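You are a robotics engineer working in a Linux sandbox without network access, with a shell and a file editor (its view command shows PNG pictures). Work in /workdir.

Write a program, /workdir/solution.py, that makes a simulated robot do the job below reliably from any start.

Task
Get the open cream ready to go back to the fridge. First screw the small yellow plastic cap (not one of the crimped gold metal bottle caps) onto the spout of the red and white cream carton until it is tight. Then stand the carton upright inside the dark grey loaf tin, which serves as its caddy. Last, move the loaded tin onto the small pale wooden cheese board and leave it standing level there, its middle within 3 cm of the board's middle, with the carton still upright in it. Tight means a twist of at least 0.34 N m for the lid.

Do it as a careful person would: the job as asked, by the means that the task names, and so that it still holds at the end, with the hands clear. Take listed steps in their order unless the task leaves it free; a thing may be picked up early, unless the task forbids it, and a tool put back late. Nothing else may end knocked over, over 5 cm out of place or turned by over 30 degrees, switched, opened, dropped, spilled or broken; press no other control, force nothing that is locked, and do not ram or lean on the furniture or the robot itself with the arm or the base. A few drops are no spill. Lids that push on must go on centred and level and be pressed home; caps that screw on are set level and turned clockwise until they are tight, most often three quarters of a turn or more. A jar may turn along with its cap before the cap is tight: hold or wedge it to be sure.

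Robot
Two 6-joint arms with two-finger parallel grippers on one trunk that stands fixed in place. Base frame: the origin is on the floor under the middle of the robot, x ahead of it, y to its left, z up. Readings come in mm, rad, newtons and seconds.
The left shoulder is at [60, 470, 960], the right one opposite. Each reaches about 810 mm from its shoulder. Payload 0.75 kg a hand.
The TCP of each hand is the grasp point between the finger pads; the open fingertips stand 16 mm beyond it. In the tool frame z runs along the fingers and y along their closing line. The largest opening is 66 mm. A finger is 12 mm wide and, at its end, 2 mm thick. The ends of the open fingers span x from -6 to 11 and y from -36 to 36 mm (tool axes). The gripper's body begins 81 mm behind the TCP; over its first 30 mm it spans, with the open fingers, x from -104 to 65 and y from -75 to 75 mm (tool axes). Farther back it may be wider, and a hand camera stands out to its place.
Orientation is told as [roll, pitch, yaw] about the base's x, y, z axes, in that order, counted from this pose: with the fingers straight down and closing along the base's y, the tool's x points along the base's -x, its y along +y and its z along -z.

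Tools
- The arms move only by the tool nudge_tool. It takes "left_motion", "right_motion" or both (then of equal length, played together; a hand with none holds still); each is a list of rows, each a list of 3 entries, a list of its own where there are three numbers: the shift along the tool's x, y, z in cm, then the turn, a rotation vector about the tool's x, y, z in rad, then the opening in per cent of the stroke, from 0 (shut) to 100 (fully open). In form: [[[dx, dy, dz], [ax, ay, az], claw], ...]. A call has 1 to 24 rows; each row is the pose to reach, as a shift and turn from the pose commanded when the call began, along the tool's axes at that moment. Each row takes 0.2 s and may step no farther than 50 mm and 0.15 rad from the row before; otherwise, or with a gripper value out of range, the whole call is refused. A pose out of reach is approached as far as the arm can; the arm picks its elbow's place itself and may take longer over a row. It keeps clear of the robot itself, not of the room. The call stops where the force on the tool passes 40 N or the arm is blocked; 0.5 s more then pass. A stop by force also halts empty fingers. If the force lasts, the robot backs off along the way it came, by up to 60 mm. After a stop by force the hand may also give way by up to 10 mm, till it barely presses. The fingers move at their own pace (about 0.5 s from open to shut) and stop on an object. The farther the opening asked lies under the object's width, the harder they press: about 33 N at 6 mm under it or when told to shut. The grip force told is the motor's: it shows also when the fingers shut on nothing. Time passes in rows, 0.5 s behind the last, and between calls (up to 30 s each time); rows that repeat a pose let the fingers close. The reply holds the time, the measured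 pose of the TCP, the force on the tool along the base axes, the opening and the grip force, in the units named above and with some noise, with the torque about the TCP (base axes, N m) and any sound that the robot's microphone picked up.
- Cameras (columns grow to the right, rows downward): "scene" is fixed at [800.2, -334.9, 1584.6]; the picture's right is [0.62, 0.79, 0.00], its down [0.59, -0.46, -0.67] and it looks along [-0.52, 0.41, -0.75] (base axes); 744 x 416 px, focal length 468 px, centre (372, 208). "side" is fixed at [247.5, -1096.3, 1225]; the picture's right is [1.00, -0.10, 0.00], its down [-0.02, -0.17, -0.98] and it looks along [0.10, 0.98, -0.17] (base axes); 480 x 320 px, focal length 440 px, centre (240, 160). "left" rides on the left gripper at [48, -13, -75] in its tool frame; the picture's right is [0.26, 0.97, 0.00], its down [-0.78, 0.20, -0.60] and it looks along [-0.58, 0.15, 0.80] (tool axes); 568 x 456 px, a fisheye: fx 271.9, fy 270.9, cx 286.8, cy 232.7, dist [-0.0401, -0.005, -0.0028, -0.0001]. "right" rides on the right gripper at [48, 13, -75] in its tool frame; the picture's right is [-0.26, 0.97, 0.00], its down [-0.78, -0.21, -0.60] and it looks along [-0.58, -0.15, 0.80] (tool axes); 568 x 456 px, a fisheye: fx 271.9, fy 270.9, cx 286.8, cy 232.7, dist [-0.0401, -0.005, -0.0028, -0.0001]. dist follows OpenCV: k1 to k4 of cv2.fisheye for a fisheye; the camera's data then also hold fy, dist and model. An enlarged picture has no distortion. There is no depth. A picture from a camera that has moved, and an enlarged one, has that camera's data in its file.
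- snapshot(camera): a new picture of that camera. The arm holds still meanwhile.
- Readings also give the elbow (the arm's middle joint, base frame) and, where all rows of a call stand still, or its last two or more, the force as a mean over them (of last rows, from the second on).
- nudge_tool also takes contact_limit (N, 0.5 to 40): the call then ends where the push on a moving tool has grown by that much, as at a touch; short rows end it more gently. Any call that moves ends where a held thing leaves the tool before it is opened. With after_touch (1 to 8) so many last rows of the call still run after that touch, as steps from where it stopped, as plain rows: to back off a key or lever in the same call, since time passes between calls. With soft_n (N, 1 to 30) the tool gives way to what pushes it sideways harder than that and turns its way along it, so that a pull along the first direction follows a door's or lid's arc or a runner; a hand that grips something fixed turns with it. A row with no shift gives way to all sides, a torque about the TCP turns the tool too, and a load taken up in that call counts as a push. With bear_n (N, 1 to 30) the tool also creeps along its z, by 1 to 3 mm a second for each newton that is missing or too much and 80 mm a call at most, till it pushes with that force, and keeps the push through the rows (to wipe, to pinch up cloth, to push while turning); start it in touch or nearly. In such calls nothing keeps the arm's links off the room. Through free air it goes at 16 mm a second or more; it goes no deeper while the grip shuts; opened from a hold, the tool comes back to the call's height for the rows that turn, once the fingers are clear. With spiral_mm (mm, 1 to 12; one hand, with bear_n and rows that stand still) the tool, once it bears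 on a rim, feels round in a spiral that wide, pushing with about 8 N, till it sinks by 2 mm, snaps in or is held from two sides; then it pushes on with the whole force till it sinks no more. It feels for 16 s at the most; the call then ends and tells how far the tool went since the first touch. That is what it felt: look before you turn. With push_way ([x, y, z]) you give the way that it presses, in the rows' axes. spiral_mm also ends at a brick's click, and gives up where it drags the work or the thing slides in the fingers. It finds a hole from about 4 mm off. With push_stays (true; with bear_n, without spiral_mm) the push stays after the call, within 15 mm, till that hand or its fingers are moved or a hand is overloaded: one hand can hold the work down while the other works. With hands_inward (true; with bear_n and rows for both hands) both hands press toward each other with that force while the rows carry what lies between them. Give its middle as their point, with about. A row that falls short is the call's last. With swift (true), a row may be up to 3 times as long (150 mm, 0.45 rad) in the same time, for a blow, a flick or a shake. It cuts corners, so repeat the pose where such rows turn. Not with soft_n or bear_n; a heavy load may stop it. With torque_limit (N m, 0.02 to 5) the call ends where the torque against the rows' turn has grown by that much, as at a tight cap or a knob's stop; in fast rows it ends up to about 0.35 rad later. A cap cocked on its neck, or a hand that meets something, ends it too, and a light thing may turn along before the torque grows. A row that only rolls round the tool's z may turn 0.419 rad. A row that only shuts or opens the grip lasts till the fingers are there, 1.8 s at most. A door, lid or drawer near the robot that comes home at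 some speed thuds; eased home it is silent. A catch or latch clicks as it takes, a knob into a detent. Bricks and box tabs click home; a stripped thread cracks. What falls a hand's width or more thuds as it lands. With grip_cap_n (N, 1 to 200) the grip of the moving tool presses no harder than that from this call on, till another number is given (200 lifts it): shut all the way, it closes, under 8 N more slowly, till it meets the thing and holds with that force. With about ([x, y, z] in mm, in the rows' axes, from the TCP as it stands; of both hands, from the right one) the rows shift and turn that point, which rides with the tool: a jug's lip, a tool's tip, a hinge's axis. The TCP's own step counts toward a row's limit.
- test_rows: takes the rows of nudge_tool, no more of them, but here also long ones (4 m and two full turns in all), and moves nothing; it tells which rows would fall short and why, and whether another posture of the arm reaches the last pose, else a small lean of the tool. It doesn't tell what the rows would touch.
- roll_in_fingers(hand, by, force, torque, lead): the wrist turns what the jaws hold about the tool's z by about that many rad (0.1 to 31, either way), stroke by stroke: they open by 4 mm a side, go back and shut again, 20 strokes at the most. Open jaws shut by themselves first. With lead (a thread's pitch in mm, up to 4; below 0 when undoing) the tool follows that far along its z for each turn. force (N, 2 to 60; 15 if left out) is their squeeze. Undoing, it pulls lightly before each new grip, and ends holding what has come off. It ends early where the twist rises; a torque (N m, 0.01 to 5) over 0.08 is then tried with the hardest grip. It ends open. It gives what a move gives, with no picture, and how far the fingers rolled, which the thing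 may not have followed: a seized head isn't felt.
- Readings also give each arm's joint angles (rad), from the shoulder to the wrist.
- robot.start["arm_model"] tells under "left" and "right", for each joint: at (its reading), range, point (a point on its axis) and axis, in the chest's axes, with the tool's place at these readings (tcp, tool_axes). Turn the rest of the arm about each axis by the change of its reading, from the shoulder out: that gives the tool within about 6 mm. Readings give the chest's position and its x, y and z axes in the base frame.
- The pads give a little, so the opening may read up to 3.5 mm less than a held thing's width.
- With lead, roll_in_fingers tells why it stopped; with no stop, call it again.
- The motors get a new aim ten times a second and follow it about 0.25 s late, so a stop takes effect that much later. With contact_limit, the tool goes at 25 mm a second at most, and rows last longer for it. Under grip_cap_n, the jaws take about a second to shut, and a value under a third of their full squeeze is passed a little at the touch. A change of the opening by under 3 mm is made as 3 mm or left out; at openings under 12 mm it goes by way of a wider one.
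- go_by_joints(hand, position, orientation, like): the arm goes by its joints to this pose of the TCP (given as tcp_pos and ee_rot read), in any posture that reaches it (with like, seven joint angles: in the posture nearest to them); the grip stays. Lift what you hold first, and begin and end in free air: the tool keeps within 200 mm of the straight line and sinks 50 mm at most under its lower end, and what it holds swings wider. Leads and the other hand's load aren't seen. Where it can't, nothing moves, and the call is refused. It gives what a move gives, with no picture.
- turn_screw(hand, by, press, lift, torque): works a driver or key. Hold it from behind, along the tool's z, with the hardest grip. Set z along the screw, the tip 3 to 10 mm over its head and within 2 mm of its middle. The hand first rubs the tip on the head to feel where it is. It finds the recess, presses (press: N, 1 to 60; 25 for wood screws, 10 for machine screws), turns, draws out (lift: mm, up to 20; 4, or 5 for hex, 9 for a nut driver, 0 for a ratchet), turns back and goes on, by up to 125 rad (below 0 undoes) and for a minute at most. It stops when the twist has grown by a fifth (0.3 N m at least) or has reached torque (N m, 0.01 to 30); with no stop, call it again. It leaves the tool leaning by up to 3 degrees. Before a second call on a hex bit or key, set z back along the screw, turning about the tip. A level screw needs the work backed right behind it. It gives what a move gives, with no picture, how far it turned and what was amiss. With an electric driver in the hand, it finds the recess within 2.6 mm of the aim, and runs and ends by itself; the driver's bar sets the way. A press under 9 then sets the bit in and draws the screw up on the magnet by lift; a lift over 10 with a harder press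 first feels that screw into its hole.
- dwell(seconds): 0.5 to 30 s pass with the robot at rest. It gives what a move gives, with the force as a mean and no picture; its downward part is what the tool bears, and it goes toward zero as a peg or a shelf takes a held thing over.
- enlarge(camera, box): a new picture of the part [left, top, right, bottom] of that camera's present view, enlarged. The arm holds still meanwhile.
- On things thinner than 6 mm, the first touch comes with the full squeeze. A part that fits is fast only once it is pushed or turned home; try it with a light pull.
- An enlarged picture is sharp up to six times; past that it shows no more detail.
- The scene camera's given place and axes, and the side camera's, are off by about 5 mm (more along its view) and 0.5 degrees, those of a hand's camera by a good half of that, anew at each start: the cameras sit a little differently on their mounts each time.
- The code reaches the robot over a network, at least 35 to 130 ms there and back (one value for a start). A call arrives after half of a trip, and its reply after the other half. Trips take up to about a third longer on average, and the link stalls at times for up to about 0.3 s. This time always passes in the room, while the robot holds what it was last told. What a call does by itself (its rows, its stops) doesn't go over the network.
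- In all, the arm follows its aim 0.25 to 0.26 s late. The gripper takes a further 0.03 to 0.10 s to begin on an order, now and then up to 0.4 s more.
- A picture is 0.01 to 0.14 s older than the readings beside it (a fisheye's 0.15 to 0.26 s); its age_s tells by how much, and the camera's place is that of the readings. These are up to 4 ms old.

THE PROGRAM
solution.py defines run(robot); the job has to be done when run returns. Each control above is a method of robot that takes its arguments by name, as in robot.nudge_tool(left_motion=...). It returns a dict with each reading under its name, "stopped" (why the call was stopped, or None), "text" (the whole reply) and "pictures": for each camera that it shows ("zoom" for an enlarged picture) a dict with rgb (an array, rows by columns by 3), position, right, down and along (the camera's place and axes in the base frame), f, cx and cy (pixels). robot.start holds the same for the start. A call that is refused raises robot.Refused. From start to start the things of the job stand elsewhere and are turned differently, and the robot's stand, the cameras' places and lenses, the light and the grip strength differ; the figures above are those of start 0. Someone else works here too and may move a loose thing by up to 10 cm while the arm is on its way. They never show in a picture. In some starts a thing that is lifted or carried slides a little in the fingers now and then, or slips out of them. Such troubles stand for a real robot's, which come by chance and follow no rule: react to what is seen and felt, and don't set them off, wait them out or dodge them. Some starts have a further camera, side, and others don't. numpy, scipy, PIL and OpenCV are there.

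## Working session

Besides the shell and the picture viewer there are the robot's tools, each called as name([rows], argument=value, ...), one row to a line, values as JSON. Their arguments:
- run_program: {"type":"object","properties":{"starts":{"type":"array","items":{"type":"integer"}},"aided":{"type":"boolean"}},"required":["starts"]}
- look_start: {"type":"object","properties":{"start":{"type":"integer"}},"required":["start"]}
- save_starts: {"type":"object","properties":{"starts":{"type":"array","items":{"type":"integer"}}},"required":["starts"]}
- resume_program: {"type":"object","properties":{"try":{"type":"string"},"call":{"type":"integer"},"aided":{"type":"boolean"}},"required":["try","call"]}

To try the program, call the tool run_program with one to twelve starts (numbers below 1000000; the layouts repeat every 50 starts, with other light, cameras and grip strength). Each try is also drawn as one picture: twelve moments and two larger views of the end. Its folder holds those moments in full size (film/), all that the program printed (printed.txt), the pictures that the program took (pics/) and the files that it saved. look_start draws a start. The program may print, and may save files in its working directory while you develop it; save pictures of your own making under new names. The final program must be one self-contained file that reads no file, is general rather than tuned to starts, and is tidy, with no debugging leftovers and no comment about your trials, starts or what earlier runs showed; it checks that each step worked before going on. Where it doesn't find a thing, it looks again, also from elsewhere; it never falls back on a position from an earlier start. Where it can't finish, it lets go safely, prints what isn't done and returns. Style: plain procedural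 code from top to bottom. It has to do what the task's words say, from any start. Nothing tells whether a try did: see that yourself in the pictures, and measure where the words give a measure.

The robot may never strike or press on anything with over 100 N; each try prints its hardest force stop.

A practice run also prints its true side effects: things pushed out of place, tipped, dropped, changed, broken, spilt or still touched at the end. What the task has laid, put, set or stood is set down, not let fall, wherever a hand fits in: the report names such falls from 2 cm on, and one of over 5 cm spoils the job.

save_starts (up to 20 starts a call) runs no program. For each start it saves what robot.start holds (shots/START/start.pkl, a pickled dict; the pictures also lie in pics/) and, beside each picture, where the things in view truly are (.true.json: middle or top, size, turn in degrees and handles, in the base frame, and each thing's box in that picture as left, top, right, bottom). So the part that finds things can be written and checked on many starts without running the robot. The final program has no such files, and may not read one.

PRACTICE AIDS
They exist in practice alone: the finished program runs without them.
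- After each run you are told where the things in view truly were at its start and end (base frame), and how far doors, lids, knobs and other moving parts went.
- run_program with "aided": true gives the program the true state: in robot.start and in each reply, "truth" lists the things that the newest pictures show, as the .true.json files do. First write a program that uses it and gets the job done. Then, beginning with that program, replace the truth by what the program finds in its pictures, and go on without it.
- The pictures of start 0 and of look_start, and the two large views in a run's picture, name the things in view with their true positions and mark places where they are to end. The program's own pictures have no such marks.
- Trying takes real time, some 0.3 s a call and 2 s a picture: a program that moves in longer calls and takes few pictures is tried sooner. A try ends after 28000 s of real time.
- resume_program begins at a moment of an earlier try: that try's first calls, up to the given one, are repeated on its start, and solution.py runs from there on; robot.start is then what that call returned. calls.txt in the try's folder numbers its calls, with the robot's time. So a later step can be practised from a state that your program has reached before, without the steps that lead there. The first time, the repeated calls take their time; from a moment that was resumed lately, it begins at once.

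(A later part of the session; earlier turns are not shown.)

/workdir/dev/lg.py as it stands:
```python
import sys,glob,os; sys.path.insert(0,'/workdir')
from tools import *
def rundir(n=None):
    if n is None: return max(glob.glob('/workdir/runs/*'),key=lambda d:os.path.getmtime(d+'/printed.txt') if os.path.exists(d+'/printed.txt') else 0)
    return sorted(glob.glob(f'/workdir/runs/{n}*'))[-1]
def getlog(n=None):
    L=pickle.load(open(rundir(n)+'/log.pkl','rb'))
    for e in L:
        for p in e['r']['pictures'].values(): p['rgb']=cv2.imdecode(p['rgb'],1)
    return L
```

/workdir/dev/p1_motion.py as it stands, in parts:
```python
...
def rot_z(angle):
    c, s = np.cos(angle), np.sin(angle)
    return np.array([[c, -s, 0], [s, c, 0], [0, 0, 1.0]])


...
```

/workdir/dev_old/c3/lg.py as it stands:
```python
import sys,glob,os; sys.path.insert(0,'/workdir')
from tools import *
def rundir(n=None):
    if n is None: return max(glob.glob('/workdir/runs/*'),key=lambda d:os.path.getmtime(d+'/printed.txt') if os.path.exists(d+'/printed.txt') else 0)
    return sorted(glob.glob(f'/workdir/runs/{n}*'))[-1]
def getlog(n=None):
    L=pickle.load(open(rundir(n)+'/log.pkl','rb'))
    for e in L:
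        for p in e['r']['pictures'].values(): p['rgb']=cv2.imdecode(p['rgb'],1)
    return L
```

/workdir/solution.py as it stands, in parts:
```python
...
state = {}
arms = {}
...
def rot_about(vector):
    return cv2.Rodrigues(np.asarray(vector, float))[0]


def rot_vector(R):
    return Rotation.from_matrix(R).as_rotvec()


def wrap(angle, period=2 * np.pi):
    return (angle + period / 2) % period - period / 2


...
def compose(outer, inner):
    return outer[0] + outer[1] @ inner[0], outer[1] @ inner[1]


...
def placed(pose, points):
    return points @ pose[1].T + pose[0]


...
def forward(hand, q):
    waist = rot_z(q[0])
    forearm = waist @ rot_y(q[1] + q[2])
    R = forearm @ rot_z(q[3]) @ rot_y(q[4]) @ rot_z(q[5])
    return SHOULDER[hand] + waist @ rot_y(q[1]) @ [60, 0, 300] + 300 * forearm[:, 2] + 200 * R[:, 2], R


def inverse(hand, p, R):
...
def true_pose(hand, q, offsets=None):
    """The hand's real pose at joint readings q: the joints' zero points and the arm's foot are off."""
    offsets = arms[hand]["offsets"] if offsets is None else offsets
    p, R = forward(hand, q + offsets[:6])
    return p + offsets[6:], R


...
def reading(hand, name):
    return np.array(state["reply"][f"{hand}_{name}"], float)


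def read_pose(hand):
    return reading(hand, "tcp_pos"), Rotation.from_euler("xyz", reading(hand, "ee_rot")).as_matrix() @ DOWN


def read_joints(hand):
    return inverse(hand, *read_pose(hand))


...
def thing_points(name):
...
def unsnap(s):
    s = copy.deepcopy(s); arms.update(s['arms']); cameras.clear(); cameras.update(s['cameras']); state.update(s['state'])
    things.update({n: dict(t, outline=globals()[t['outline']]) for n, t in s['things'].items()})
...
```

```bash
cd /workdir; grep REAL runs/020*/trace.txt; sed -n '/tin grasp/,$p' runs/020_start2/trace.txt | cut -c1-190 | head -60
```

```text
runs/020_start0/trace.txt:[343 #181] REAL {'snapshot': 83, 'nudge_tool': 1463} cpu 22.76
runs/020_start14/trace.txt:[143 #84] REAL {'snapshot': 41, 'nudge_tool': 548} cpu 10.23
runs/020_start2/trace.txt:[182 #110] REAL {'snapshot': 53, 'nudge_tool': 735} cpu 17.61
[121 #74] tin grasp right [ 6.5 55.  52.2] [ 49.1  -0.6 126.    6.1  24.5 -50.5]
[127 #76]   seen right tin [ 374.2 -172.7] 90 q0.55 e[1.2 1.3] carton [ 370.6 -113.7] 0 q0.33 e[2.6 2.3] board [525.2 -52. ] 90 q0.44 e[0.2 1. ]
[129 #78]   seen right tin [ 374.5 -172.7] 90 q0.50 e[1.5 1.3] carton [ 370.  -114.1] 0 q0.31 e[2.  1.9]
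[132 #79] close on tin miss [-0.4 -2.   0.3]
[133 #80] gripped r p [ 317.7 -166.7  911.7] F [0.7 0.1 0.6] M [-0.09, 0.45, -0.04] o 4.30 g 27.50 q5 -49.28 
[133 #80]    TRUE tin [373, -174, 895] y90 t0
[135 #81] lifted r p [ 318.7 -165.2  924.7] F [ 2.   5.5 -8.4] M [-0.5, 0.55, 0.09] o 4.30 g 27.70 q5 -48.23 
[135 #81]    TRUE tin [373, -173, 908] y90 t1 carton [368, -115, 944] y89 t1
[135 #82]   load tin 0.20 moved [0. 0. 0.] [0. 0. 0.] tilt [ 0.6 -0.5]
[135 #83]   seen scene board [525.5 -51.7] 90 q0.74 e[0.5 1.3]
[139 #84] over [470.5 -45.5 953.3] r p [469.6 -43.8 956.7] F [-17.  -16.6  -3.4] M [0.06, 0.03, -0.05] o 8.40 g 27.80 q5 -50.34 
[139 #84]    TRUE cap [560, 3, 998] y-29 t15 carton [543, 3, 936] y92 t15 tin [518, -54, 906] y92 t15 board [629, 6, 872] y92 t0
[139 #85] board shows 0.04
[142 #86] over [ 319.5 -166.5  953.3] r p [ 323.2 -164.9  955. ] F [ 4.4  7.  -0.5] M [-0.06, -0.14, -0.03] o 8.10 g 27.70 q5 -48.26 
[142 #86]    TRUE cap [413, -117, 998] y-28 t14 carton [397, -118, 936] y93 t14 tin [374, -175, 906] y93 t14 board [629, 6, 872] y92 t0
[142 #87]   seen scene board [629.6   6.1] 92 q0.52 e[0.6 0.1]
[142 #87] TROUBLE the right hand has no free way to [574.  10. 953.]
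[142 #87]    TRUE cap [413, -117, 998] y-28 t14 carton [397, -118, 936] y93 t14 tin [374, -175, 906] y93 t14 board [629, 6, 872] y92 t0
[145 #88] lifted r p [ 322.6 -166.2  966.2] F [ 1.9  3.6 -8. ] M [-0.31, 0.65, -0.02] o 8.10 g 27.50 q5 -47.57 
[145 #88]    TRUE tin [372, -177, 916] y92 t15 carton [396, -120, 945] y92 t15
[145 #89]   load tin 0.19 moved [0. 0. 0.] [0. 0. 0.] tilt [0.2 0.5]
[147 #90] over [ 319.5 -166.5  928.3] r p [ 320.9 -163.9  936.9] F [2.3 5.  1.5] M [-0.26, 0.14, 0.0] o 8.10 g 27.80 q5 -49.25 
[147 #90]    TRUE cap [402, -119, 997] y-29 t4 carton [398, -119, 932] y91 t4 tin [378, -175, 898] y91 t4 board [629, 6, 872] y92 t0
[148 #91] low r p [ 320.8 -166.2  929.4] F [-1.3  2.6 10.2] M [-0.41, 0.16, 0.16] o 8.10 g 28.40 q5 -49.31 
[148 #91]    TRUE tin [381, -178, 895] y91 t0 carton [398, -122, 930] y91 t0
[151 #92] down [ 319.5 -166.5  912.3] goal [ 374.5 -172.7  860. ] r p [ 322.8 -165.4  923.7] F [ 0.3 -0.8 12. ] M [0.47, -0.16, -0.08] o 6.80 g 27.90 q5 -49.93 
[151 #92]    TRUE tin [381, -178, 895] y90 t0 carton [398, -122, 930] y90 t0
[153 #93] let go r p [ 323.3 -165.8  923.9] F [-1.4 -1.6 -1. ] M [0.15, -0.09, 0.0] o 33.80 g 0.00 q5 -49.82 
[153 #93]    TRUE tin [381, -178, 895] y90 t0 carton [398, -122, 930] y90 t0
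[158 #96]   seen scene tin [ 381.6 -175.2] 90 q0.66 e[0.6 2.8] board [629.4   6.6] 92 q0.52 e[0.4 0.6]
[158 #96]   seen scene carton [ 395.7 -123.7] 2 q0.52 e[-2.3 -1.7]
[158 #96] tin grasp right [-31.5  53.8  48. ] [ 35.3  -4.5 136.   51.6  22.9  75.2]
[165 #98]   seen right tin [ 381.4 -175.1] 90 q0.65 e[0.4 2.9] carton [ 394.2 -122.9] 3 q0.37 e[-3.8 -0.9] board [629.7   7.1] 92 q0.51 e[0.7 1.1]
[167 #100]   seen right tin [ 381.4 -175.2] 90 q0.63 e[0.4 2.8] carton [ 394.2 -122.6] 3 q0.40 e[-3.8 -0.6]
[170 #101] close on tin miss [0.2 1.6 0.9]
[171 #102] gripped r p [ 326.3 -207.4  908.5] F [-2.9 -0.5  1. ] M [-0.27, 0.06, -0.11] o 4.30 g 28.30 q5 76.12 
[171 #102]    TRUE tin [380, -178, 896] y91 t1
[172 #103] lifted r p [ 327.6 -206.8  923.4] F [  0.1  -1.3 -10.4] M [-0.33, 0.49, 0.05] o 4.10 g 28.50 q5 83.97 
[172 #103]    TRUE tin [381, -177, 910] y91 t0 carton [398, -120, 945] y91 t0
[172 #104]   load tin 0.62 moved [ 0.9  0.4 -0.4] [ 0.2 -0.7 -2.5] tilt [-0.3  0.8]
[172 #105]   seen scene board [629.2   7.2] 92 q0.51 e[0.2 1.2]
[172 #106] STOPPED stopped in row 22 (right hand): the force on the tool passed its limit at 40 N (the readings are from after the stop); the commanded pose is now the m
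[178 #106] TROUBLE the right hand was stopped: stopped in row 22 (right hand): the force on the tool passed its limit at 40 N (the readings are from after the stop); the commanded pose is no
[178 #106]    TRUE cap [637, 70, 1025] y-27 t2 carton [635, 70, 961] y93 t2 tin [620, 13, 926] y93 t2 board [629, 6, 872] y92 t0
[180 #107] lifted r p [570.2 -13.8 969. ] F [-20.3 -16.4 -10.9] M [-0.38, 0.34, 0.02] o 4.10 g 28.00 q5 117.24 
[180 #107]    TRUE tin [621, 18, 956] y93 t3 carton [637, 73, 993] y92 t3
[180 #108]   load tin 0.68 moved [-1.7  0.8  0.3] [-0.5  0.  -0.5] tilt [ 0.7 -2.2]
[180 #109] STOPPED stopped in row 3 (right hand): the force on the tool passed its limit at 40 N (the readings are from after the stop); the commanded pose is now the me
[181 #109] TROUBLE the right hand was stopped: stopped in row 3 (right hand): the force on the tool passed its limit at 40 N (the readings are from after the stop); the commanded pose is now
[181 #109]    TRUE cap [636, 70, 1022] y-26 t4 carton [632, 70, 957] y94 t4 tin [615, 13, 923] y92 t4 board [629, 6, 872] y92 t0
[181 #110] STOPPED stopped in row 1 (right hand): the force on the tool passed its limit at 40 N (the readings are from after the stop); the commanded pose is now the me
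[182 #110] TROUBLE the right hand was stopped: stopped in row 1 (right hand): the force on the tool passed its limit at 40 N (the readings are from after the stop); the commanded pose is now
[182 #110]    TRUE cap [636, 70, 1022] y-26 t3 carton [633, 70, 957] y94 t3 tin [616, 13, 923] y92 t3 board [629, 6, 872] y92 t0
[182 #110] REAL {'snapshot': 53, 'nudge_tool': 735} cpu 17.61
```

View /workdir/runs/020_start2/film.png

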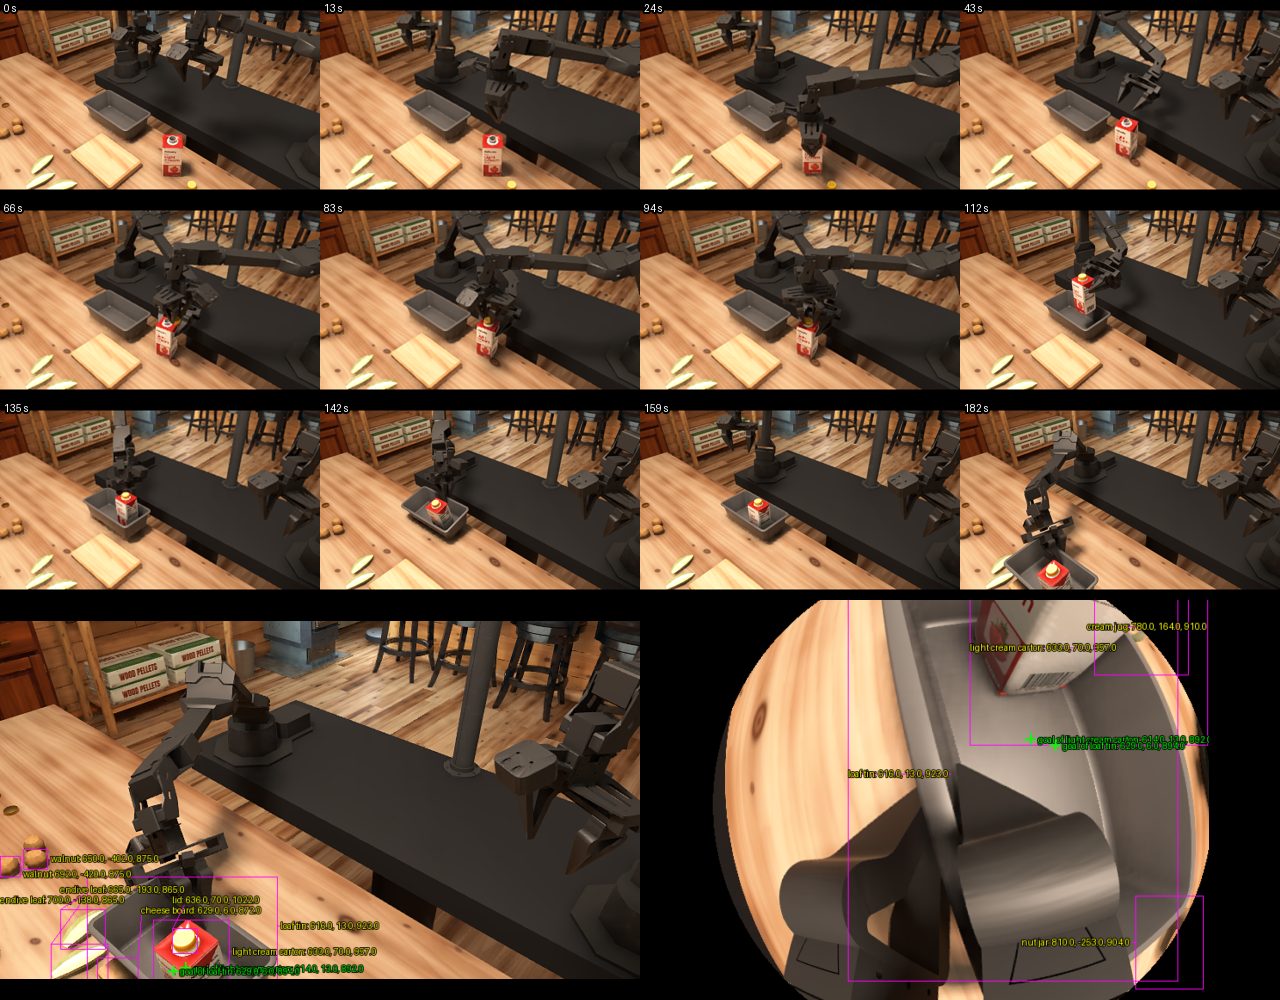

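```bash
cd /workdir && sed -n '/tin grasp/,$p' runs/020_start14/trace.txt | cut -c1-170 | head -24; echo; grep -E "TROUBLE|load cap|held cap|sunk|cap height|spot|as it|close on" runs/020_start0/trace.txt | cut -c1-150; sed -n '/tin grasp/,$p' runs/020_start0/trace.txt | cut -c1-170 | head -24;  grep -E "load cap|held cap|sunk|cap height|spot|as it|close on" runs/020_start14/trace.txt runs/020_start2/trace.txt | cut -c14-150
```

```text
[103 #61] tin grasp right [-3.5 55.  52.2] [ 53.2   0.3 124.9   2.   25.6 -43.5]
[109 #63]   seen right tin [ 356.1 -145.3] 90 q0.71 e[ 1.1 -3.3] carton [348.2 -86.4] 91 q0.43 e[2.2 1.6] board [526.6 -67. ] 90 q0.55 e[ 1.6 -1. ]
[111 #65]   seen right tin [ 355.8 -145.3] 90 q0.57 e[ 0.8 -3.3] carton [348.2 -86.4] 90 q0.35 e[2.2 1.6]
[115 #66] close on tin miss [ 1.  -0.9  0.4]
[116 #67] gripped r p [ 299.5 -148.5  912.5] F [0.9 4.9 0. ] M [0.09, 0.04, 0.03] o 4.30 g 33.00 q5 -44.25 
[116 #67]    TRUE tin [355, -142, 895] y90 t0
[117 #68] lifted r p [ 300.3 -148.3  925.6] F [ 3.9  3.3 -8.9] M [-0.41, 0.61, 0.01] o 4.30 g 32.90 q5 -43.59 
[117 #68]    TRUE tin [356, -142, 908] y90 t0 carton [347, -88, 944] y90 t0
[117 #69]   load tin 0.20 moved [0. 0. 0.] [0. 0. 0.] tilt [ 0.8 -0.3]
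[117 #70]   seen scene board [526.9 -67.1] 90 q0.69 e[ 1.9 -1.1]
[122 #71] over [471.6 -69.5 953.9] r p [471.1 -69.  952.7] F [-12.3 -11.1 -10.5] M [-0.03, 0.29, -0.03] o 4.30 g 33.00 q5 -55.18 
[122 #71]    TRUE cap [517, -8, 1037] y-16 t0 carton [517, -7, 973] y90 t0 tin [526, -62, 937] y90 t0 board [525, -66, 872] y90 t0
[122 #72] board shows 0.05
[125 #73] over [ 300.6 -148.1  953.9] r p [ 301.9 -146.5  952.5] F [ 2.5  4.8 -9.7] M [0.1, 0.16, -0.04] o 4.30 g 33.70 q5 -42.99 
[125 #73]    TRUE cap [347, -86, 1036] y-16 t1 carton [348, -86, 972] y91 t1 tin [358, -140, 936] y91 t1 board [525, -66, 872] y90 t0
[125 #74]   seen scene board [526.8 -67.1] 90 q0.70 e[ 1.8 -1.1]
[129 #75] over [471.6 -69.4 953.9] r p [471.3 -69.5 952. ] F [ 3.8  2.9 -3.7] M [-0.51, 0.53, 0.02] o 4.30 g 33.40 q5 -55.35 
[129 #75]    TRUE cap [516, -8, 1037] y-16 t1 carton [517, -8, 972] y91 t1 tin [527, -62, 937] y90 t1 board [525, -66, 872] y90 t0
[129 #76]   load tin 0.32 moved [0. 0. 0.] [0. 0. 0.] tilt [0.1 0.1]
[131 #77] low r p [472.5 -68.4 948.2] F [-1.1 -0.3 -0.7] M [-0.25, 0.3, 0.02] o 4.30 g 33.20 q5 -55.29 
[131 #77]    TRUE tin [528, -61, 933] y90 t1 carton [518, -7, 969] y91 t1
[133 #78] down [471.6 -69.4 937.9] goal [526.8 -67.1 885. ] r p [471.2 -69.8 935.6] F [10.6  9.5  4.2] M [0.46, 0.42, 0.07] o 4.30 g 33.00 q5 -55.61 
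[133 #78]    TRUE tin [526, -62, 920] y90 t0 carton [517, -8, 956] y91 t0
[134 #79] let go r p [469.7 -72.4 931.8] F [-3.4 -3.7 -3. ] M [0.27, -0.21, -0.02] o 34.40 g 0.00 q5 -55.97 

[13 #10] as it is -1.31
[13 #10] spot 0.96 [352.3 146.  860. ] 125
[24 #15] close on carton miss [ 0.   0.9 -1. ]
[40 #23] as it is 0.66
[55 #30] close on carton miss [ 2.8  0.9 -1.9]
[65 #37] close on cap miss [-1.   1.5  2.5]
[72 #40]   load cap 0.41 moved [0. 0. 0.] [0. 0. 0.] tilt [ 0.1 -0.5]
[72 #40] TROUBLE the cap does not sit in the hand as it should
[74 #42]   load cap 0.57 moved [0.7 0.2 0. ] [0. 0. 0.] tilt [-0.1 -0.3]
[104 #54] as it is 0.76
[118 #60] close on carton miss [ 3.7  0.3 -1.1]
[128 #67] close on cap miss [-0.4  1.4  2.4]
[134 #70]   load cap 0.44 moved [0. 0. 0.] [0. 0. 0.] tilt [-0.1  0.1]
[134 #70] TROUBLE the cap does not sit in the hand as it should
[136 #72]   load cap 0.65 moved [ 2.4 -0.1 -1.3] [0. 0. 0.] tilt [ 0.2 -0.2]
[167 #84] as it is 0.77
[181 #90] close on carton miss [ 2.3 -0.9 -0. ]
[190 #97] close on cap miss [0.7 0.4 2.2]
[196 #100]   load cap 0.49 moved [0. 0. 0.] [0. 0. 0.] tilt [-0.1 -0.1]
[196 #100] TROUBLE the cap does not sit in the hand as it should
[198 #102]   load cap 0.55 moved [ 1.6 -0.  -1.2] [0. 0. 0.] tilt [-0.1 -0.2]
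[227 #114] as it is 0.77
[240 #120] close on carton miss [ 3.  -0.8 -1.8]
[250 #127] close on cap miss [-0.6  0.3  2.2]
[256 #130]   load cap 0.64 moved [ 0.5 -0.1  0.4] [0. 0. 0.] tilt [-0.2 -0.3]
[256 #130] held cap [ 1.4 -0.1 19.5]
[267 #137] sunk 5.0 l p [ 360.1  139.8 1006.7] F [ 8.8 -8.8 18.3] M [0.44, 0.49, -0.04] o 26.00 g 33.10 q5 -163.33 
[269 #139] cap height 127.75 0.87 21
[289 #154] cap height 125.25 0.89 32
[334 #174] close on tin miss [ 0.2 -0.1  1.5]
[343 #181] TROUBLE the right hand was stopped: stopped in row 3 (right hand): the force on the tool passed its limit at 40 N (the readings are from af
[314 #167] tin grasp right [-6.1 54.8 51.5] [ 62.5  16.4 100.2 -15.1  46.9 156.5]
[329 #171]   seen right tin [362.8 -64.4] 90 q0.52 e[ 3.8 -0.4] carton [357.5  -8.1] 1 q0.56 e[5.5 0.9]
[331 #173]   seen right tin [363.  -64.4] 90 q0.61 e[ 4.  -0.4] carton [357.5  -8. ] 1 q0.68 e[5.5 1. ]
[334 #174] close on tin miss [ 0.2 -0.1  1.5]
[335 #175] gripped r p [307.3 -71.1 912.5] F [2.  4.9 1.1] M [-0.31, 0.2, -0.15] o 4.00 g 33.00 q5 156.12 
[335 #175]    TRUE tin [359, -64, 896] y90 t1
[337 #176] lifted r p [309.2 -71.7 923.4] F [ 5.3 12.8 -7.2] M [-0.59, 0.58, -0.16] o 4.00 g 32.70 q5 155.16 
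[337 #176]    TRUE tin [361, -64, 907] y91 t1 carton [352, -9, 942] y1 t1
[337 #177]   load tin 0.22 moved [0. 0. 0.] [0. 0. 0.] tilt [-0.1  0.5]
[337 #178]   seen scene board [529.1 -40.6] 90 q0.68 e[4.1 0.4]
[342 #179] over [473.9 -47.2 953.8] r p [473.6 -48.9 955.9] F [-5.6 -5.1 -6.4] M [-0.37, 0.51, -0.08] o 4.00 g 32.80 q5 135.56 
[342 #179]    TRUE cap [517, 14, 1041] y-76 t1 carton [517, 14, 976] y0 t1 tin [525, -41, 940] y90 t1 board [525, -41, 872] y90 t0
[342 #180] board shows 0.13
[342 #181] STOPPED stopped in row 3 (right hand): the force on the tool passed its limit at 40 N (the readings are from after the stop); the commanded pose is now the me
[343 #181] TROUBLE the right hand was stopped: stopped in row 3 (right hand): the force on the tool passed its limit at 40 N (the readings are from after the stop); the c
[343 #181]    TRUE cap [501, 11, 1020] y-76 t0 carton [501, 11, 956] y0 t0 tin [509, -44, 920] y90 t0 board [525, -41, 872] y90 t0
[343 #181] REAL {'snapshot': 83, 'nudge_tool': 1463} cpu 22.76
t14/trace.txt:[14 #8] as it is 1.45
t14/trace.txt:[29 #15] close on carton miss [ 6.8 -1.3 -3.6]
t14/trace.txt:[38 #22] close on cap miss [ 0.4  1.2 -0.4]
t14/trace.txt:[47 #26]   load cap 0.57 moved [0.6 0.1 0.3] [0. 0. 0.] tilt [ 0.1 -0.7]
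t14/trace.txt:[47 #26] held cap [ 2.5  0.1 16.9]
t14/trace.txt:[57 #32] sunk 2.5 l p [ 336.9   44.2 1006.6] F [  7.3 -10.8  22.4] M [0.35, 0.44, -0.03] o 25.90 g 33.20 q5 -163.56 
t14/trace.txt:[59 #34] cap height 127.00 0.98 17
t14/trace.txt:[79 #49] cap height 124.50 0.95 27
t14/trace.txt:[115 #66] close on tin miss [ 1.  -0.9  0.4]
t2/trace.txt:[13 #8] as it is -0.16
t2/trace.txt:[13 #8] spot 1.50 [363.4  62.  860. ] 284
t2/trace.txt:[21 #13] close on carton miss [-0.  -1.3 -0.4]
t2/trace.txt:[35 #21] as it is 1.44
t2/trace.txt:[50 #28] close on carton miss [ 2.7  0.4 -1.7]
t2/trace.txt:[59 #35] close on cap miss [ 0.3 -0.5  2. ]
t2/trace.txt:[68 #39]   load cap 0.64 moved [ 1.5  0.4 -1.3] [0. 0. 0.] tilt [ 0.1 -0.5]
t2/trace.txt:[68 #39] held cap [ 3.3  0.4 17.7]
t2/trace.txt:[75 #44] sunk 2.2 l p [ 363.7   71.1 1007.7] F [ 2.9 -4.6 17.4] M [-0.15, 0.2, -0.11] o 25.90 g 27.60 q5 -163.45 
t2/trace.txt:[77 #46] cap height 127.38 0.88 24
t2/trace.txt:[96 #61] cap height 125.00 0.91 26
t2/trace.txt:[132 #79] close on tin miss [-0.4 -2.   0.3]
t2/trace.txt:[170 #101] close on tin miss [0.2 1.6 0.9]
```

```bash
cd /workdir && cat > dev/t14.py <<'E'
import sys; sys.path.insert(0,'dev')
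from ov import *
from solution import *
def J6(h,q):
    p,R=forward(h,q); cols=[]
    for e in np.eye(6):
        p1,R1=forward(h,q+1e-4*e); cols.append(np.append((p1-p)/1e-1, rot_vector(R1@R.T)/1e-4))
    return np.array(cols).T
L=getlog('020_start2'); e=L[84]; unsnap(e['snap']); state['reply']=L[81]['r']
p0,R0=forward('right',arms['right']['aim']); held=arms['right']['held']['tin']
for row in e['kw']['right_motion']:
    q=inverse('right',p0+R0@np.array(row[0])*10,R0@rot_about(row[1])); T=true_pose('right',q); pts=placed(compose(T,held),thing_points('tin'))
    print(T[0].round(0), round(pts[:,2].min()-860), end=' | ')
print()
for run in ('019_start12','020_start14','020_start2','020_start0'):
    L=getlog(run)
    for h in ('left','right'):
        T=[];B=[];F=[]
        for e in L:
            if e['name']=='nudge_tool' and h+'_motion' in e['kw']:
                state['reply']=e['r']; q=read_joints(h); w=np.append(reading(h,'force'),reading(h,'moment'))
                T.append(J6(h,q).T@w); B.append(q[2]); F.append(np.linalg.norm(w[:3]))
                if e['r']['stopped']: print('   stop',e['n'],q.round(2),w,T[-1])
        T=np.abs(np.array(T)); k=np.argsort(F)[-4:]
        print(run,h,'tau80',np.percentile(T,80,axis=0),'max',T.max(0),[(round(B[i],2),int(F[i])) for i in k],'min q2',round(min(B),2))
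E
python3 dev/t14.py
```

```text
[ 325. -159.  953.] 35 | [ 324. -160.  968.] 49 | [ 324. -160.  975.] 57 | [ 332. -154.  961.] 45 | [ 347. -142.  961.] 45 | [ 362. -130.  961.] 45 | [ 378. -119.  962.] 46 | [ 393. -107.  962.] 46 | [408. -95. 962.] 46 | [423. -83. 963.] 47 | [439. -72. 963.] 48 | [454. -60. 963.] 48 | [469. -48. 964.] 49 | [477. -43. 964.] 49 | [477. -43. 964.] 49 | [474. -41. 972.] 56 | 
019_start12 left tau80 [0.65 4.95 4.47 0.56 1.34 0.08] max [1.5  7.51 7.8  0.97 4.05 0.54] [(np.float64(1.33), 15), (np.float64(1.4), 22), (np.float64(1.0), 22), (np.float64(1.32), 22)] min q2 0.62
019_start12 right tau80 [1.38 3.13 4.28 0.61 2.28 0.05] max [2.43 7.39 8.25 1.21 4.7  0.09] [(np.float64(0.9), 16), (np.float64(0.87), 17), (np.float64(0.83), 24), (np.float64(1.16), 25)] min q2 0.77
020_start14 left tau80 [0.52 7.5  6.72 0.2  2.61 0.09] max [ 0.96 10.19  8.92  0.35  5.37  0.52] [(np.float64(0.95), 27), (np.float64(1.0), 27), (np.float64(0.93), 29), (np.float64(0.89), 31)] min q2 0.74
020_start14 right tau80 [0.91 2.71 2.16 0.63 2.02 0.08] max [2.98 6.38 8.34 1.32 4.13 0.23] [(np.float64(1.36), 14), (np.float64(0.98), 15), (np.float64(1.33), 19), (np.float64(0.93), 22)] min q2 0.85
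020_start2 left tau80 [0.49 5.41 6.13 0.34 2.59 0.08] max [ 1.61 10.11 11.54  0.62  5.29  0.52] [(np.float64(0.77), 27), (np.float64(0.98), 29), (np.float64(0.94), 30), (np.float64(0.98), 36)] min q2 0.76
   stop 106 [0.64 0.89 0.7  0.4  1.   2.01] [10.    6.7   0.3  -0.56  0.77  0.13] [-1.05  0.51 -1.11 -0.05 -1.17  0.22]
   stop 109 [0.64 0.89 0.71 0.42 1.01 2.04] [-30.6  -22.5   -8.4    0.1   -0.01  -0.13] [ 2.61  6.39  9.55 -0.55  7.19  0.12]
   stop 110 [0.64 0.89 0.7  0.43 1.01 2.04] [17.8  13.2   4.3   0.08  0.03  0.15] [-1.39 -3.42 -5.39  0.42 -4.16 -0.08]
020_start2 right tau80 [1.1  3.5  3.59 0.54 1.45 0.12] max [2.61 7.67 9.55 1.29 7.19 0.22] [(np.float64(0.7), 22), (np.float64(1.28), 24), (np.float64(0.62), 28), (np.float64(0.71), 38)] min q2 0.62
020_start0 left tau80 [0.48 2.75 3.57 0.21 1.45 0.07] max [0.97 6.86 8.46 0.4  3.48 0.52] [(np.float64(1.14), 17), (np.float64(1.35), 18), (np.float64(1.74), 19), (np.float64(1.35), 22)] min q2 0.93
   stop 181 [ 0.85  0.62  1.11 -0.13  1.13  2.4 ] [-18.4  -19.6   -6.    -0.09  -0.3    0.02] [-0.06  4.03  8.35  0.12  5.35 -0.08]
020_start0 right tau80 [2.09 1.9  3.43 0.74 2.4  0.06] max [3.66 4.88 8.35 1.73 6.03 0.13] [(np.float64(0.88), 22), (np.float64(0.93), 23), (np.float64(1.11), 27), (np.float64(0.71), 36)] min q2 0.71
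```

```bash
cd /workdir && cat > dev/t15.py <<'E'
import sys; sys.path.insert(0,'dev')
from ov import *
from solution import *
def J6(h,q):
    p,R=forward(h,q); cols=[]
    for e in np.eye(6):
        p1,R1=forward(h,q+1e-4*e); cols.append(np.append((p1-p)/1e-1, rot_vector(R1@R.T)/1e-4))
    return np.array(cols).T
def data(run,h):
    L=getlog(run); state['reply']=L[0]['r']; cmd=read_pose(h); out=[]
    for e in L:
        if e['name']!='nudge_tool': continue
        if e['r']['stopped']: break
        state['reply']=e['r']
        if h+'_motion' in e['kw']:
            row=e['kw'][h+'_motion'][-1]; cmd=compose(cmd,(np.array(row[0])*10,rot_about(row[1])))
            q=read_joints(h); out.append((e['n'],q,wrap(inverse(h,*cmd)-q),reading(h,'force'),reading(h,'moment'),e['snap']['arms'][h]['load']))
    return out
if __name__=='__main__':
  for run in ('019_start12','020_start14','020_start2','020_start0'):
    for h in ('left','right'):
        D=data(run,h)
        res=[]
        for hyp in ('pinv','tcp3','wrist3','full'):
            A=[];b=[]
            for n,q,d,F,M,l in D:
                J=J6(h,q); G=np.zeros((3,6))
                if hyp=='pinv': G=np.linalg.pinv(J[:3].T)
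                if hyp=='tcp3': G[:,:3]=np.linalg.inv(J[:3,:3].T)
                if hyp=='full': G=np.linalg.inv(J.T)[:3]
                if hyp=='wrist3':
                    z=forward(h,q)[1][:,2]; Jw=J[:3,:3]+np.cross(J[3:,:3].T,-0.2*z).T; G[:,:3]=np.linalg.inv(Jw.T)
                A.append(np.hstack([G*d,G])); b.append(F)
            A=np.vstack(A);b=np.concatenate(b); x=np.linalg.lstsq(A,b,rcond=None)[0]; res.append((np.std(A@x-b),hyp,x))
        r=min(res,key=lambda r:r[0]); print(run,h,[round(float(a[0]),1) for a in res],r[1],r[2].round(1))
E
python3 dev/t15.py
```

```text
019_start12 left [3.9, 5.1, 5.5, 4.9] pinv [ -91.  -183.3 -315.6 -122.8 -300.3    0.    -0.6   -0.    -1.3    1.2    1.4    0. ]
019_start12 right [5.5, 6.3, 6.2, 5.9] pinv [ -43.6 -107.2 -304.4  -30.2 -262.1    0.     1.2    3.9   -5.8   -1.2    6.8    0. ]
020_start14 left [6.1, 7.0, 6.7, 6.0] full [-351.9  -75.3 -192.7  563.7  239.7  -21.1  -78.8   78.8   80.2   35.2   78.7   80. ]
020_start14 right [4.6, 5.1, 5.1, 4.9] pinv [  82.  -119.7 -232.5  149.4 -166.6   -0.     0.6    1.1   -0.9   -1.9    1.9    0. ]
020_start2 left [7.5, 7.7, 7.6, 7.1] full [-108.9 -121.7 -122.8 -492.5  309.3   -7.7    3.    -9.7   -8.6   16.8   -8.4   -3.6]
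020_start2 right [4.1, 4.9, 4.9, 4.7] pinv [  22.1 -111.6 -111.8  -49.8 -184.9    0.     1.2    1.4   -1.1   -3.3    3.     0. ]
020_start0 left [4.4, 4.6, 4.6, 4.5] pinv [-119.3 -149.2 -265.6  -94.3 -166.4   -0.     1.1    0.6   -1.5   -2.3    2.2    0. ]
020_start0 right [5.8, 6.5, 6.1, 5.4] full [-157.5  -89.1  -53.   292.4   40.6  171.6    1.3   -0.8   -0.1   -4.9   -0.1   -1.8]
```

```bash
cd /workdir && cat > dev/t16.py <<'E'
import sys; sys.path.insert(0,'dev')
from t15 import *
import matplotlib; matplotlib.use('Agg'); import matplotlib.pyplot as plt
E
python3 dev/t16.py 2>&1 | tail -1; cat > dev/t16.py <<'E'
import sys; sys.path.insert(0,'dev')
from t15 import *
for run,h in (('020_start2','left'),('020_start14','left'),('020_start0','right')):
    print(run,h)
    for n,q,d,F,M,l in data(run,h):
        if run=='020_start0' and n<150: continue
        J=J6(h,q); f=rot_z(q[0]).T@F; m=rot_z(q[0]).T@M
        z=forward(h,q)[1][:,2]; Jw=J[:3,:3]+np.cross(J[3:,:3].T,-0.2*z).T
        print(n,l and l[:3],'q',q[1:3],'d',(d*1e3).round(0),'F',f.round(0),'M',m,'tw',(Jw.T@F+J[3:,:3].T@M).round(1))
E
python3 dev/t16.py | cut -c1-170
```

```text
ModuleNotFoundError: No module named 'matplotlib'
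020_start2 left
3 None q [-0.39  1.86] d [-14.  13.  -4.  13.   2.  -9.] F [-2. -2. -1.] M [ 0.07 -0.18  0.05] tw [-0.4 -0.5  0.1]
7 None q [0.43 0.93] d [-4. -8. -1.  2.  0. -4.] F [-5. -0. -3.] M [-0.02  0.28  0.03] tw [-0.1  0.4  1. ]
9 None q [0.53 0.89] d [-2. -6.  1.  0. -2. -1.] F [-5.  0. -4.] M [ 0.07 -0.29 -0.01] tw [0.2 0.3 0.7]
11 None q [0.53 1.03] d [ -2. -17.   9.   5.  -5.  -6.] F [13. -1.  2.] M [ 0.11  0.03 -0.01] tw [-0.4  2.1 -0.4]
13 None q [0.52 1.17] d [-3. -8.  5.  2. -3. -6.] F [-4.  1. -2.] M [ 0.1  -0.28 -0.08] tw [0.3 0.  0.5]
14 car q [0.52 1.17] d [-1. -7.  3.  3. -0. -4.] F [10. -0.  3.] M [ 0.08  0.22 -0.01] tw [-0.   0.6 -1. ]
15 car q [0.52 1.13] d [ -3. -19.  -3.   6.  -1.  -6.] F [11.  0. -1.] M [0.1  0.37 0.02] tw [0.1 3.3 0.5]
17 car q [0.57 1.04] d [ 4. -7. -9.  1. -0.  4.] F [-17.  -1. -10.] M [ 0.1  -0.32  0.  ] tw [-0.3  0.9  2.7]
18 car q [0.58 1.03] d [ 2.  5.  8.  1. -6.  4.] F [ 6. -1.  6.] M [0.12 0.37 0.02] tw [-0.3 -1.2 -1.4]
19 car q [0.58 1.07] d [-2. -8. 11. -8. -3.  2.] F [16.  1.  6.] M [ 0.11 -0.28  0.05] tw [ 0.6  0.  -2.3]
20 car q [0.58 1.07] d [-2. -8. 12. -8. -4.  2.] F [-4.  0. -2.] M [-0.1  -0.07 -0.03] tw [0.2 0.  0.6]
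21 None q [0.61 0.76] d [ 3. -4. -1.  2. -3.  1.] F [-2. -0. -1.] M [-0.13  0.43 -0.02] tw [-0.1  0.2  0.5]
22 None q [-0.38  1.85] d [-16.  10.  -6.  14.   0. -12.] F [2. 2. 2.] M [-0.09 -0.02  0.  ] tw [ 0.4  0.1 -0.6]
31 None q [0.38 1.51] d [ -2.   2. -12.  12.   5.  -6.] F [-8.  0. -3.] M [ 0.06 -0.26 -0.02] tw [ 0.1 -0.2  1.4]
33 None q [0.43 1.55] d [-1. -5.  1. 10. -0. -3.] F [7. 0. 1.] M [-0.06  0.34  0.04] tw [ 0.1  0.7 -0.8]
35 None q [0.44 1.57] d [ -2.   0.   2.  11.  -6. -10.] F [-3.  1.  1.] M [-0.01 -0.33 -0.07] tw [ 0.2 -1.  -0.1]
36 cap q [0.44 1.57] d [ -1.   0.   3.  12.  -6. -12.] F [-4.  1.  0.] M [-0.14 -0.29  0.  ] tw [ 0.3 -0.7  0.2]
37 cap q [0.46 1.02] d [-3.  9. -5.  4.  0. -5.] F [-18.  -0.  -7.] M [ 0.05 -0.08 -0.03] tw [-0.1 -1.4  1.6]
38 cap q [0.5  0.96] d [-0. -4. -1.  4. -4. -2.] F [-21.  -1. -11.] M [-0.02 -0.39 -0.02] tw [-0.4 -0.7  2.1]
40 cap q [0.55 0.94] d [ -2. -23.   9.   2.  -4.  -4.] F [29.  1.  9.] M [-0.12  0.39 -0.08] tw [ 0.3  2.9 -1.6]
41 cap q [0.55 0.94] d [  3. -22.   8.   2.   1.   1.] F [ 5.  0. -3.] M [-0.14 -0.4  -0.06] tw [0.  2.4 0.7]
42 cap q [0.54 0.95] d [  2. -21.   3.   4.  -1.  -2.] F [14. -1.  3.] M [0.12 0.25 0.05] tw [-0.2  2.5 -0.2]
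43 cap q [0.54 0.98] d [  2. -16.  15.   7.  -8.  -4.] F [27. -0. 12.] M [-0.06  0.56 -0.06] tw [-0.1  1.2 -2.5]
44 cap q [0.54 0.98] d [ 2. 26. 18.  8. -4. -4.] F [ 5. -1. 17.] M [-0.25  0.   -0.11] tw [-0.4 -7.5 -5.1]
45 cap q [0.54 0.98] d [-0. 25. 18.  5. -1.  7.] F [ 1. -0. 13.] M [-0.2   0.15  0.09] tw [-0.1 -6.3 -3.8]
47 cap q [0.54 0.98] d [-1. 25. 19.  5. -2. 10.] F [ 0.  1. 12.] M [-0.3   0.15  0.06] tw [ 0.3 -6.1 -3.6]
48 cap q [0.54 0.98] d [-1. 25. 17.  5.  2.  2.] F [13. -1. 19.] M [-0.2   0.47  0.03] tw [-0.2 -6.  -5. ]
49 cap q [0.54 0.98] d [-0. 25. 18.  5.  1.  2.] F [-12.  -0.   4.] M [-0.06 -0.54  0.1 ] tw [-0.1 -5.5 -1.9]
50 cap q [0.54 0.98] d [ 1. 25. 18.  5.  2.  7.] F [-11.  -1.   3.] M [-0.09 -0.59  0.09] tw [-0.2 -4.9 -1.7]
51 cap q [0.54 0.97] d [ 1. 23. 20.  6.  1.  5.] F [-13.  -1.   4.] M [-0.06 -0.54  0.09] tw [-0.3 -5.7 -1.9]
52 cap q [0.54 0.97] d [ 2. 22. 22.  7. -0.  5.] F [-11.  -1.   4.] M [-0.   -0.53  0.07] tw [-0.5 -5.2 -1.9]
53 cap q [0.54 0.97] d [ 3. 22. 22.  8.  1.  3.] F [-12.  -2.   4.] M [ 0.21 -0.5   0.09] tw [-1.  -5.6 -2. ]
54 cap q [0.54 0.97] d [ 4. 22. 21.  9.  1.  7.] F [ 4. -2. 11.] M [ 0.09 -0.18  0.07] tw [-1.1 -4.9 -3.5]
55 cap q [0.54 0.98] d [ 4. 25. 15. 11.  8.  4.] F [ 4. -3. 12.] M [ 0.17 -0.24  0.05] tw [-1.3 -5.1 -3.7]
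56 cap q [0.54 0.98] d [ 5. 24. 15. 10.  6.  5.] F [27. -2. 23.] M [0.01 0.44 0.04] tw [-1.2 -4.7 -6.1]
57 cap q [0.54 0.98] d [ 6. 24. 15. 11.  4.  2.] F [12. -2. 16.] M [0.07 0.2  0.04] tw [-1.  -4.9 -4.4]
58 cap q [0.54 0.98] d [ 5. 24. 14. 13.  4.  1.] F [13. -3. 17.] M [0.07 0.12 0.06] tw [-1.6 -5.3 -4.7]
59 cap q [0.54 0.98] d [ 7. 25. 12. 11.  3. 23.] F [-7. -3.  5.] M [ 0.02 -0.33  0.37] tw [-1.2 -4.7 -2. ]
60 cap q [0.54 0.98] d [ 6. 23. 14. 13. -0. 39.] F [-10.  -3.   6.] M [-0.01 -0.28  0.52] tw [-1.  -5.4 -2.1]
62 cap q [0.55 0.98] d [ 3. 11. 16.  6. -4. -4.] F [-4. -1.  4.] M [-0.04 -0.38  0.  ] tw [-0.3 -3.5 -1.7]
63 None q [0.59 0.77] d [-3. -8.  9.  7. -8.  0.] F [-25.  -0. -12.] M [-0.11 -0.41 -0.02] tw [-0.2 -1.   1.7]
64 None q [-0.37  1.85] d [-14.   9.  -4.  12.   1.  -8.] F [-2.  1. -2.] M [ 0.1  -0.24  0.03] tw [ 0.2 -0.4  0.4]
020_start14 left
3 None q [-0.38  1.86] d [-9.  7. -5. 15.  7. -3.] F [ 0. -0. -0.] M [-0.14 -0.33  0.  ] tw [-0.  -0.2 -0.2]
7 None q [0.43 0.93] d [ 0. -8.  6.  4. -7.  3.] F [-19.  -0. -12.] M [ 0.13 -0.46  0.06] tw [-0.  -0.9  1.7]
9 None q [-0.38  1.85] d [-14.  14.  -3.  13.   1. -11.] F [2. 1. 3.] M [0.09 0.14 0.01] tw [ 0.2  0.2 -0.7]
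18 None q [0.41 1.46] d [ 1.  1. -8.  8. -2. -2.] F [-9.  0. -4.] M [ 0.05 -0.1   0.02] tw [0.2 0.1 1.8]
20 None q [0.46 1.5 ] d [-2. -7.  2.  7. -1. -5.] F [13.  0.  2.] M [ 0.15  0.4  -0.02] tw [ 0.   1.2 -1.5]
22 None q [0.47 1.53] d [ 0. -1.  1. 11. -0. -2.] F [-2.  1.  2.] M [-0.14 -0.39 -0.01] tw [ 0.2 -1.3 -0.6]
23 cap q [0.47 1.53] d [ 0. -2.  2. 11. -1. -2.] F [-8. -0. -0.] M [-0.08 -0.15  0.  ] tw [-0.2 -1.1  0.9]
24 cap q [0.47 1.  ] d [ -3.  16. -15.   4.   8.  -8.] F [-26.   1. -11.] M [-0.01 -0.46 -0.05] tw [ 0.7 -2.3  1.9]
25 cap q [0.5  0.94] d [ 1. -5. -4. -2. -1. -0.] F [-1. -1. -1.] M [0.11 0.13 0.  ] tw [-0.5  0.5  0.4]
27 cap q [0.58 0.89] d [ -2. -29.  17.  -2. -11.  -4.] F [30.  0. 10.] M [ 0.08  0.46 -0.05] tw [ 0.   2.9 -1.5]
28 cap q [0.57 0.91] d [  3. -23.   6.   1.   1.  -2.] F [14. -1.  0.] M [ 0.11 -0.5  -0.05] tw [-0.5  2.9 -0.2]
29 cap q [0.57 0.9 ] d [  2. -24.   8.   1. -10.   1.] F [ 6. -1. -0.] M [ 0.09  0.06 -0.05] tw [-0.5  1.8  0.4]
30 cap q [0.57 0.91] d [ -1. -22.   7.   0.  -9.   3.] F [ 3.  1. -3.] M [-0.12  0.3  -0.05] tw [0.3 2.4 1.2]
31 cap q [0.56 0.93] d [ -1. -19.  20.   0. -15.  -0.] F [26.  1. 13.] M [-0.14  0.66 -0.02] tw [ 0.3  0.6 -2.6]
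32 cap q [0.56 0.94] d [-2. 28. 15. -1. -6. -0.] F [13.  0. 22.] M [-0.18  0.53 -0.03] tw [ 0.1 -7.7 -5.9]
33 cap q [0.56 0.95] d [-4. 31. 10.  1. -1. 11.] F [-14.   2.   8.] M [-0.37 -0.38  0.09] tw [ 0.9 -7.7 -3. ]
35 cap q [0.56 0.95] d [-3. 31.  9.  0.  0.  9.] F [ 0.  1. 16.] M [-0.15  0.32  0.1 ] tw [ 0.4 -7.6 -4.4]
36 cap q [0.56 0.95] d [-3. 29. 11.  1. -2.  8.] F [ 3.  1. 17.] M [-0.17  0.43  0.11] tw [ 0.5 -7.6 -4.7]
37 cap q [0.56 0.95] d [-3. 29. 11.  1. -2. 10.] F [-1. -1. 14.] M [-0.    0.38  0.07] tw [-0.2 -7.2 -4. ]
38 cap q [0.56 0.95] d [-2. 28. 12.  2. -2.  7.] F [ 9.  0. 18.] M [-0.02  0.51  0.11] tw [ 0.3 -6.4 -4.7]
39 cap q [0.56 0.95] d [-2. 28. 12.  2. -2.  4.] F [ 7. -1. 15.] M [0.09 0.49 0.12] tw [-0.3 -5.7 -4. ]
40 cap q [0.56 0.94] d [-1. 24. 18.  1. -5.  6.] F [ 4. -0. 15.] M [0.01 0.57 0.08] tw [-0.1 -6.4 -3.9]
41 cap q [0.56 0.94] d [ 0. 25. 15.  0. -0.  8.] F [14. -1. 20.] M [0.07 0.52 0.14] tw [-0.4 -6.2 -5.2]
42 cap q [0.56 0.95] d [ 1. 26. 12.  0.  2.  6.] F [16. -1. 20.] M [0.14 0.57 0.05] tw [-0.2 -5.7 -5.1]
43 cap q [0.56 0.95] d [ 2. 26. 13. -0.  1.  8.] F [ 2. -1. 13.] M [-0.14 -0.17  0.05] tw [-0.5 -6.  -3.9]
44 cap q [0.56 0.94] d [ 2. 25. 14.  2. -0.  5.] F [-6. -1.  8.] M [-0.13 -0.34  0.03] tw [-0.5 -5.7 -2.7]
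45 cap q [0.56 0.95] d [ 2. 26. 11.  2.  1.  5.] F [17. -1. 22.] M [0.03 0.63 0.06] tw [-0.4 -6.7 -5.7]
46 cap q [0.56 0.95] d [ 2. 26. 10.  4.  1.  8.] F [ 2. -2. 13.] M [0.05 0.11 0.08] tw [-0.9 -6.2 -3.8]
47 cap q [0.56 0.95] d [ 1. 25. 11.  5. -2. 29.] F [-6. -2. 10.] M [-0.04  0.2   0.35] tw [-0.7 -6.1 -2.8]
48 cap q [0.56 0.95] d [ 1. 24. 12.  5. -1. 35.] F [ 8. -1. 16.] M [-0.18  0.5   0.54] tw [ 0.3 -5.8 -4.2]
50 cap q [0.57 0.95] d [ 1. 14. 11.  3.  0.  3.] F [-1. -1.  7.] M [ 0.1  -0.01  0.07] tw [-0.4 -4.1 -2.2]
51 None q [0.61 0.74] d [ 3. -6.  1.  2. -0.  2.] F [21.  0. 11.] M [-0.13  0.45 -0.03] tw [ 0.   0.9 -1.3]
52 None q [-0.38  1.85] d [-14.  12. -11.  11.   7. -12.] F [-1.  0. -3.] M [ 0.13 -0.28  0.04] tw [ 0.1 -0.   0.6]
020_start0 right
158 car q [0.93 0.88] d [ -1. -34.  -4.  -7.   1.   2.] F [-9. -0. -8.] M [ 0.14 -0.11  0.25] tw [0.  3.7 2.8]
160 car q [0.46 1.45] d [  2. -22.   3.  -9.  -1.   4.] F [11. -1. -3.] M [-0.13  0.02 -0.06] tw [-0.6  3.1 -0.1]
163 car q [0.56 1.5 ] d [  2.   2.  14. -13. -10.   7.] F [3. 0. 3.] M [-0.    0.1  -0.44] tw [-0.2 -1.3 -1.2]
164 car q [0.57 1.52] d [-3.  2.  4. 15. -5. 10.] F [ 5. -0.  3.] M [0.07 0.07 0.24] tw [ 0.1 -1.  -1.5]
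165 car q [0.57 1.52] d [-4.  1.  6. 14. -7.  9.] F [2. 1. 0.] M [-0.06  0.03  0.  ] tw [ 0.5 -0.1 -0.3]
166 None q [0.49 1.54] d [  0. -12.  -1.   1.  -4.   2.] F [-0. -1. -2.] M [-0.01  0.04  0.01] tw [-0.2  1.1  0.7]
168 None q [0.71 0.71] d [ -5. -45.  26.   4. -17.   5.] F [36.  1.  8.] M [-0.09  0.41 -0.04] tw [ 0.7  4.7 -0.3]
169 None q [0.25 1.43] d [  2. -24.   6.  -2.   4.   4.] F [21. -0.  2.] M [ 0.09 -0.13  0.02] tw [-0.1  3.9 -1.6]
170 None q [0.11 1.72] d [-2. -4. -1.  1. -0. -2.] F [-4.  1. -3.] M [-0.   -0.41  0.06] tw [ 0.3 -0.1  0.7]
172 None q [0.18 1.74] d [-1. -6.  2.  3. -0. -8.] F [ 9. -1.  2.] M [ 0.08  0.22 -0.05] tw [-0.5  1.  -1.2]
174 None q [0.28 1.75] d [ -2.  -6.   2.   7.  -6. -11.] F [ 1. -0. -2.] M [-0.02 -0.11  0.04] tw [-0.1  0.9  0.2]
175 tin q [0.28 1.75] d [-1. -5.  1. -3. -4. -6.] F [5. 0. 1.] M [ 0.03  0.37 -0.15] tw [ 0.   0.6 -0.6]
176 tin q [0.27 1.73] d [ -1. -29.  -9.  -4.  -5.  -5.] F [14.  1. -7.] M [ 0.24  0.79 -0.16] tw [0.3 5.8 1. ]
179 tin q [0.64 1.01] d [  3. -18.  -6. -14. -16.   0.] F [-8.  1. -6.] M [ 0.13  0.62 -0.08] tw [0.3 2.6 2.7]
```

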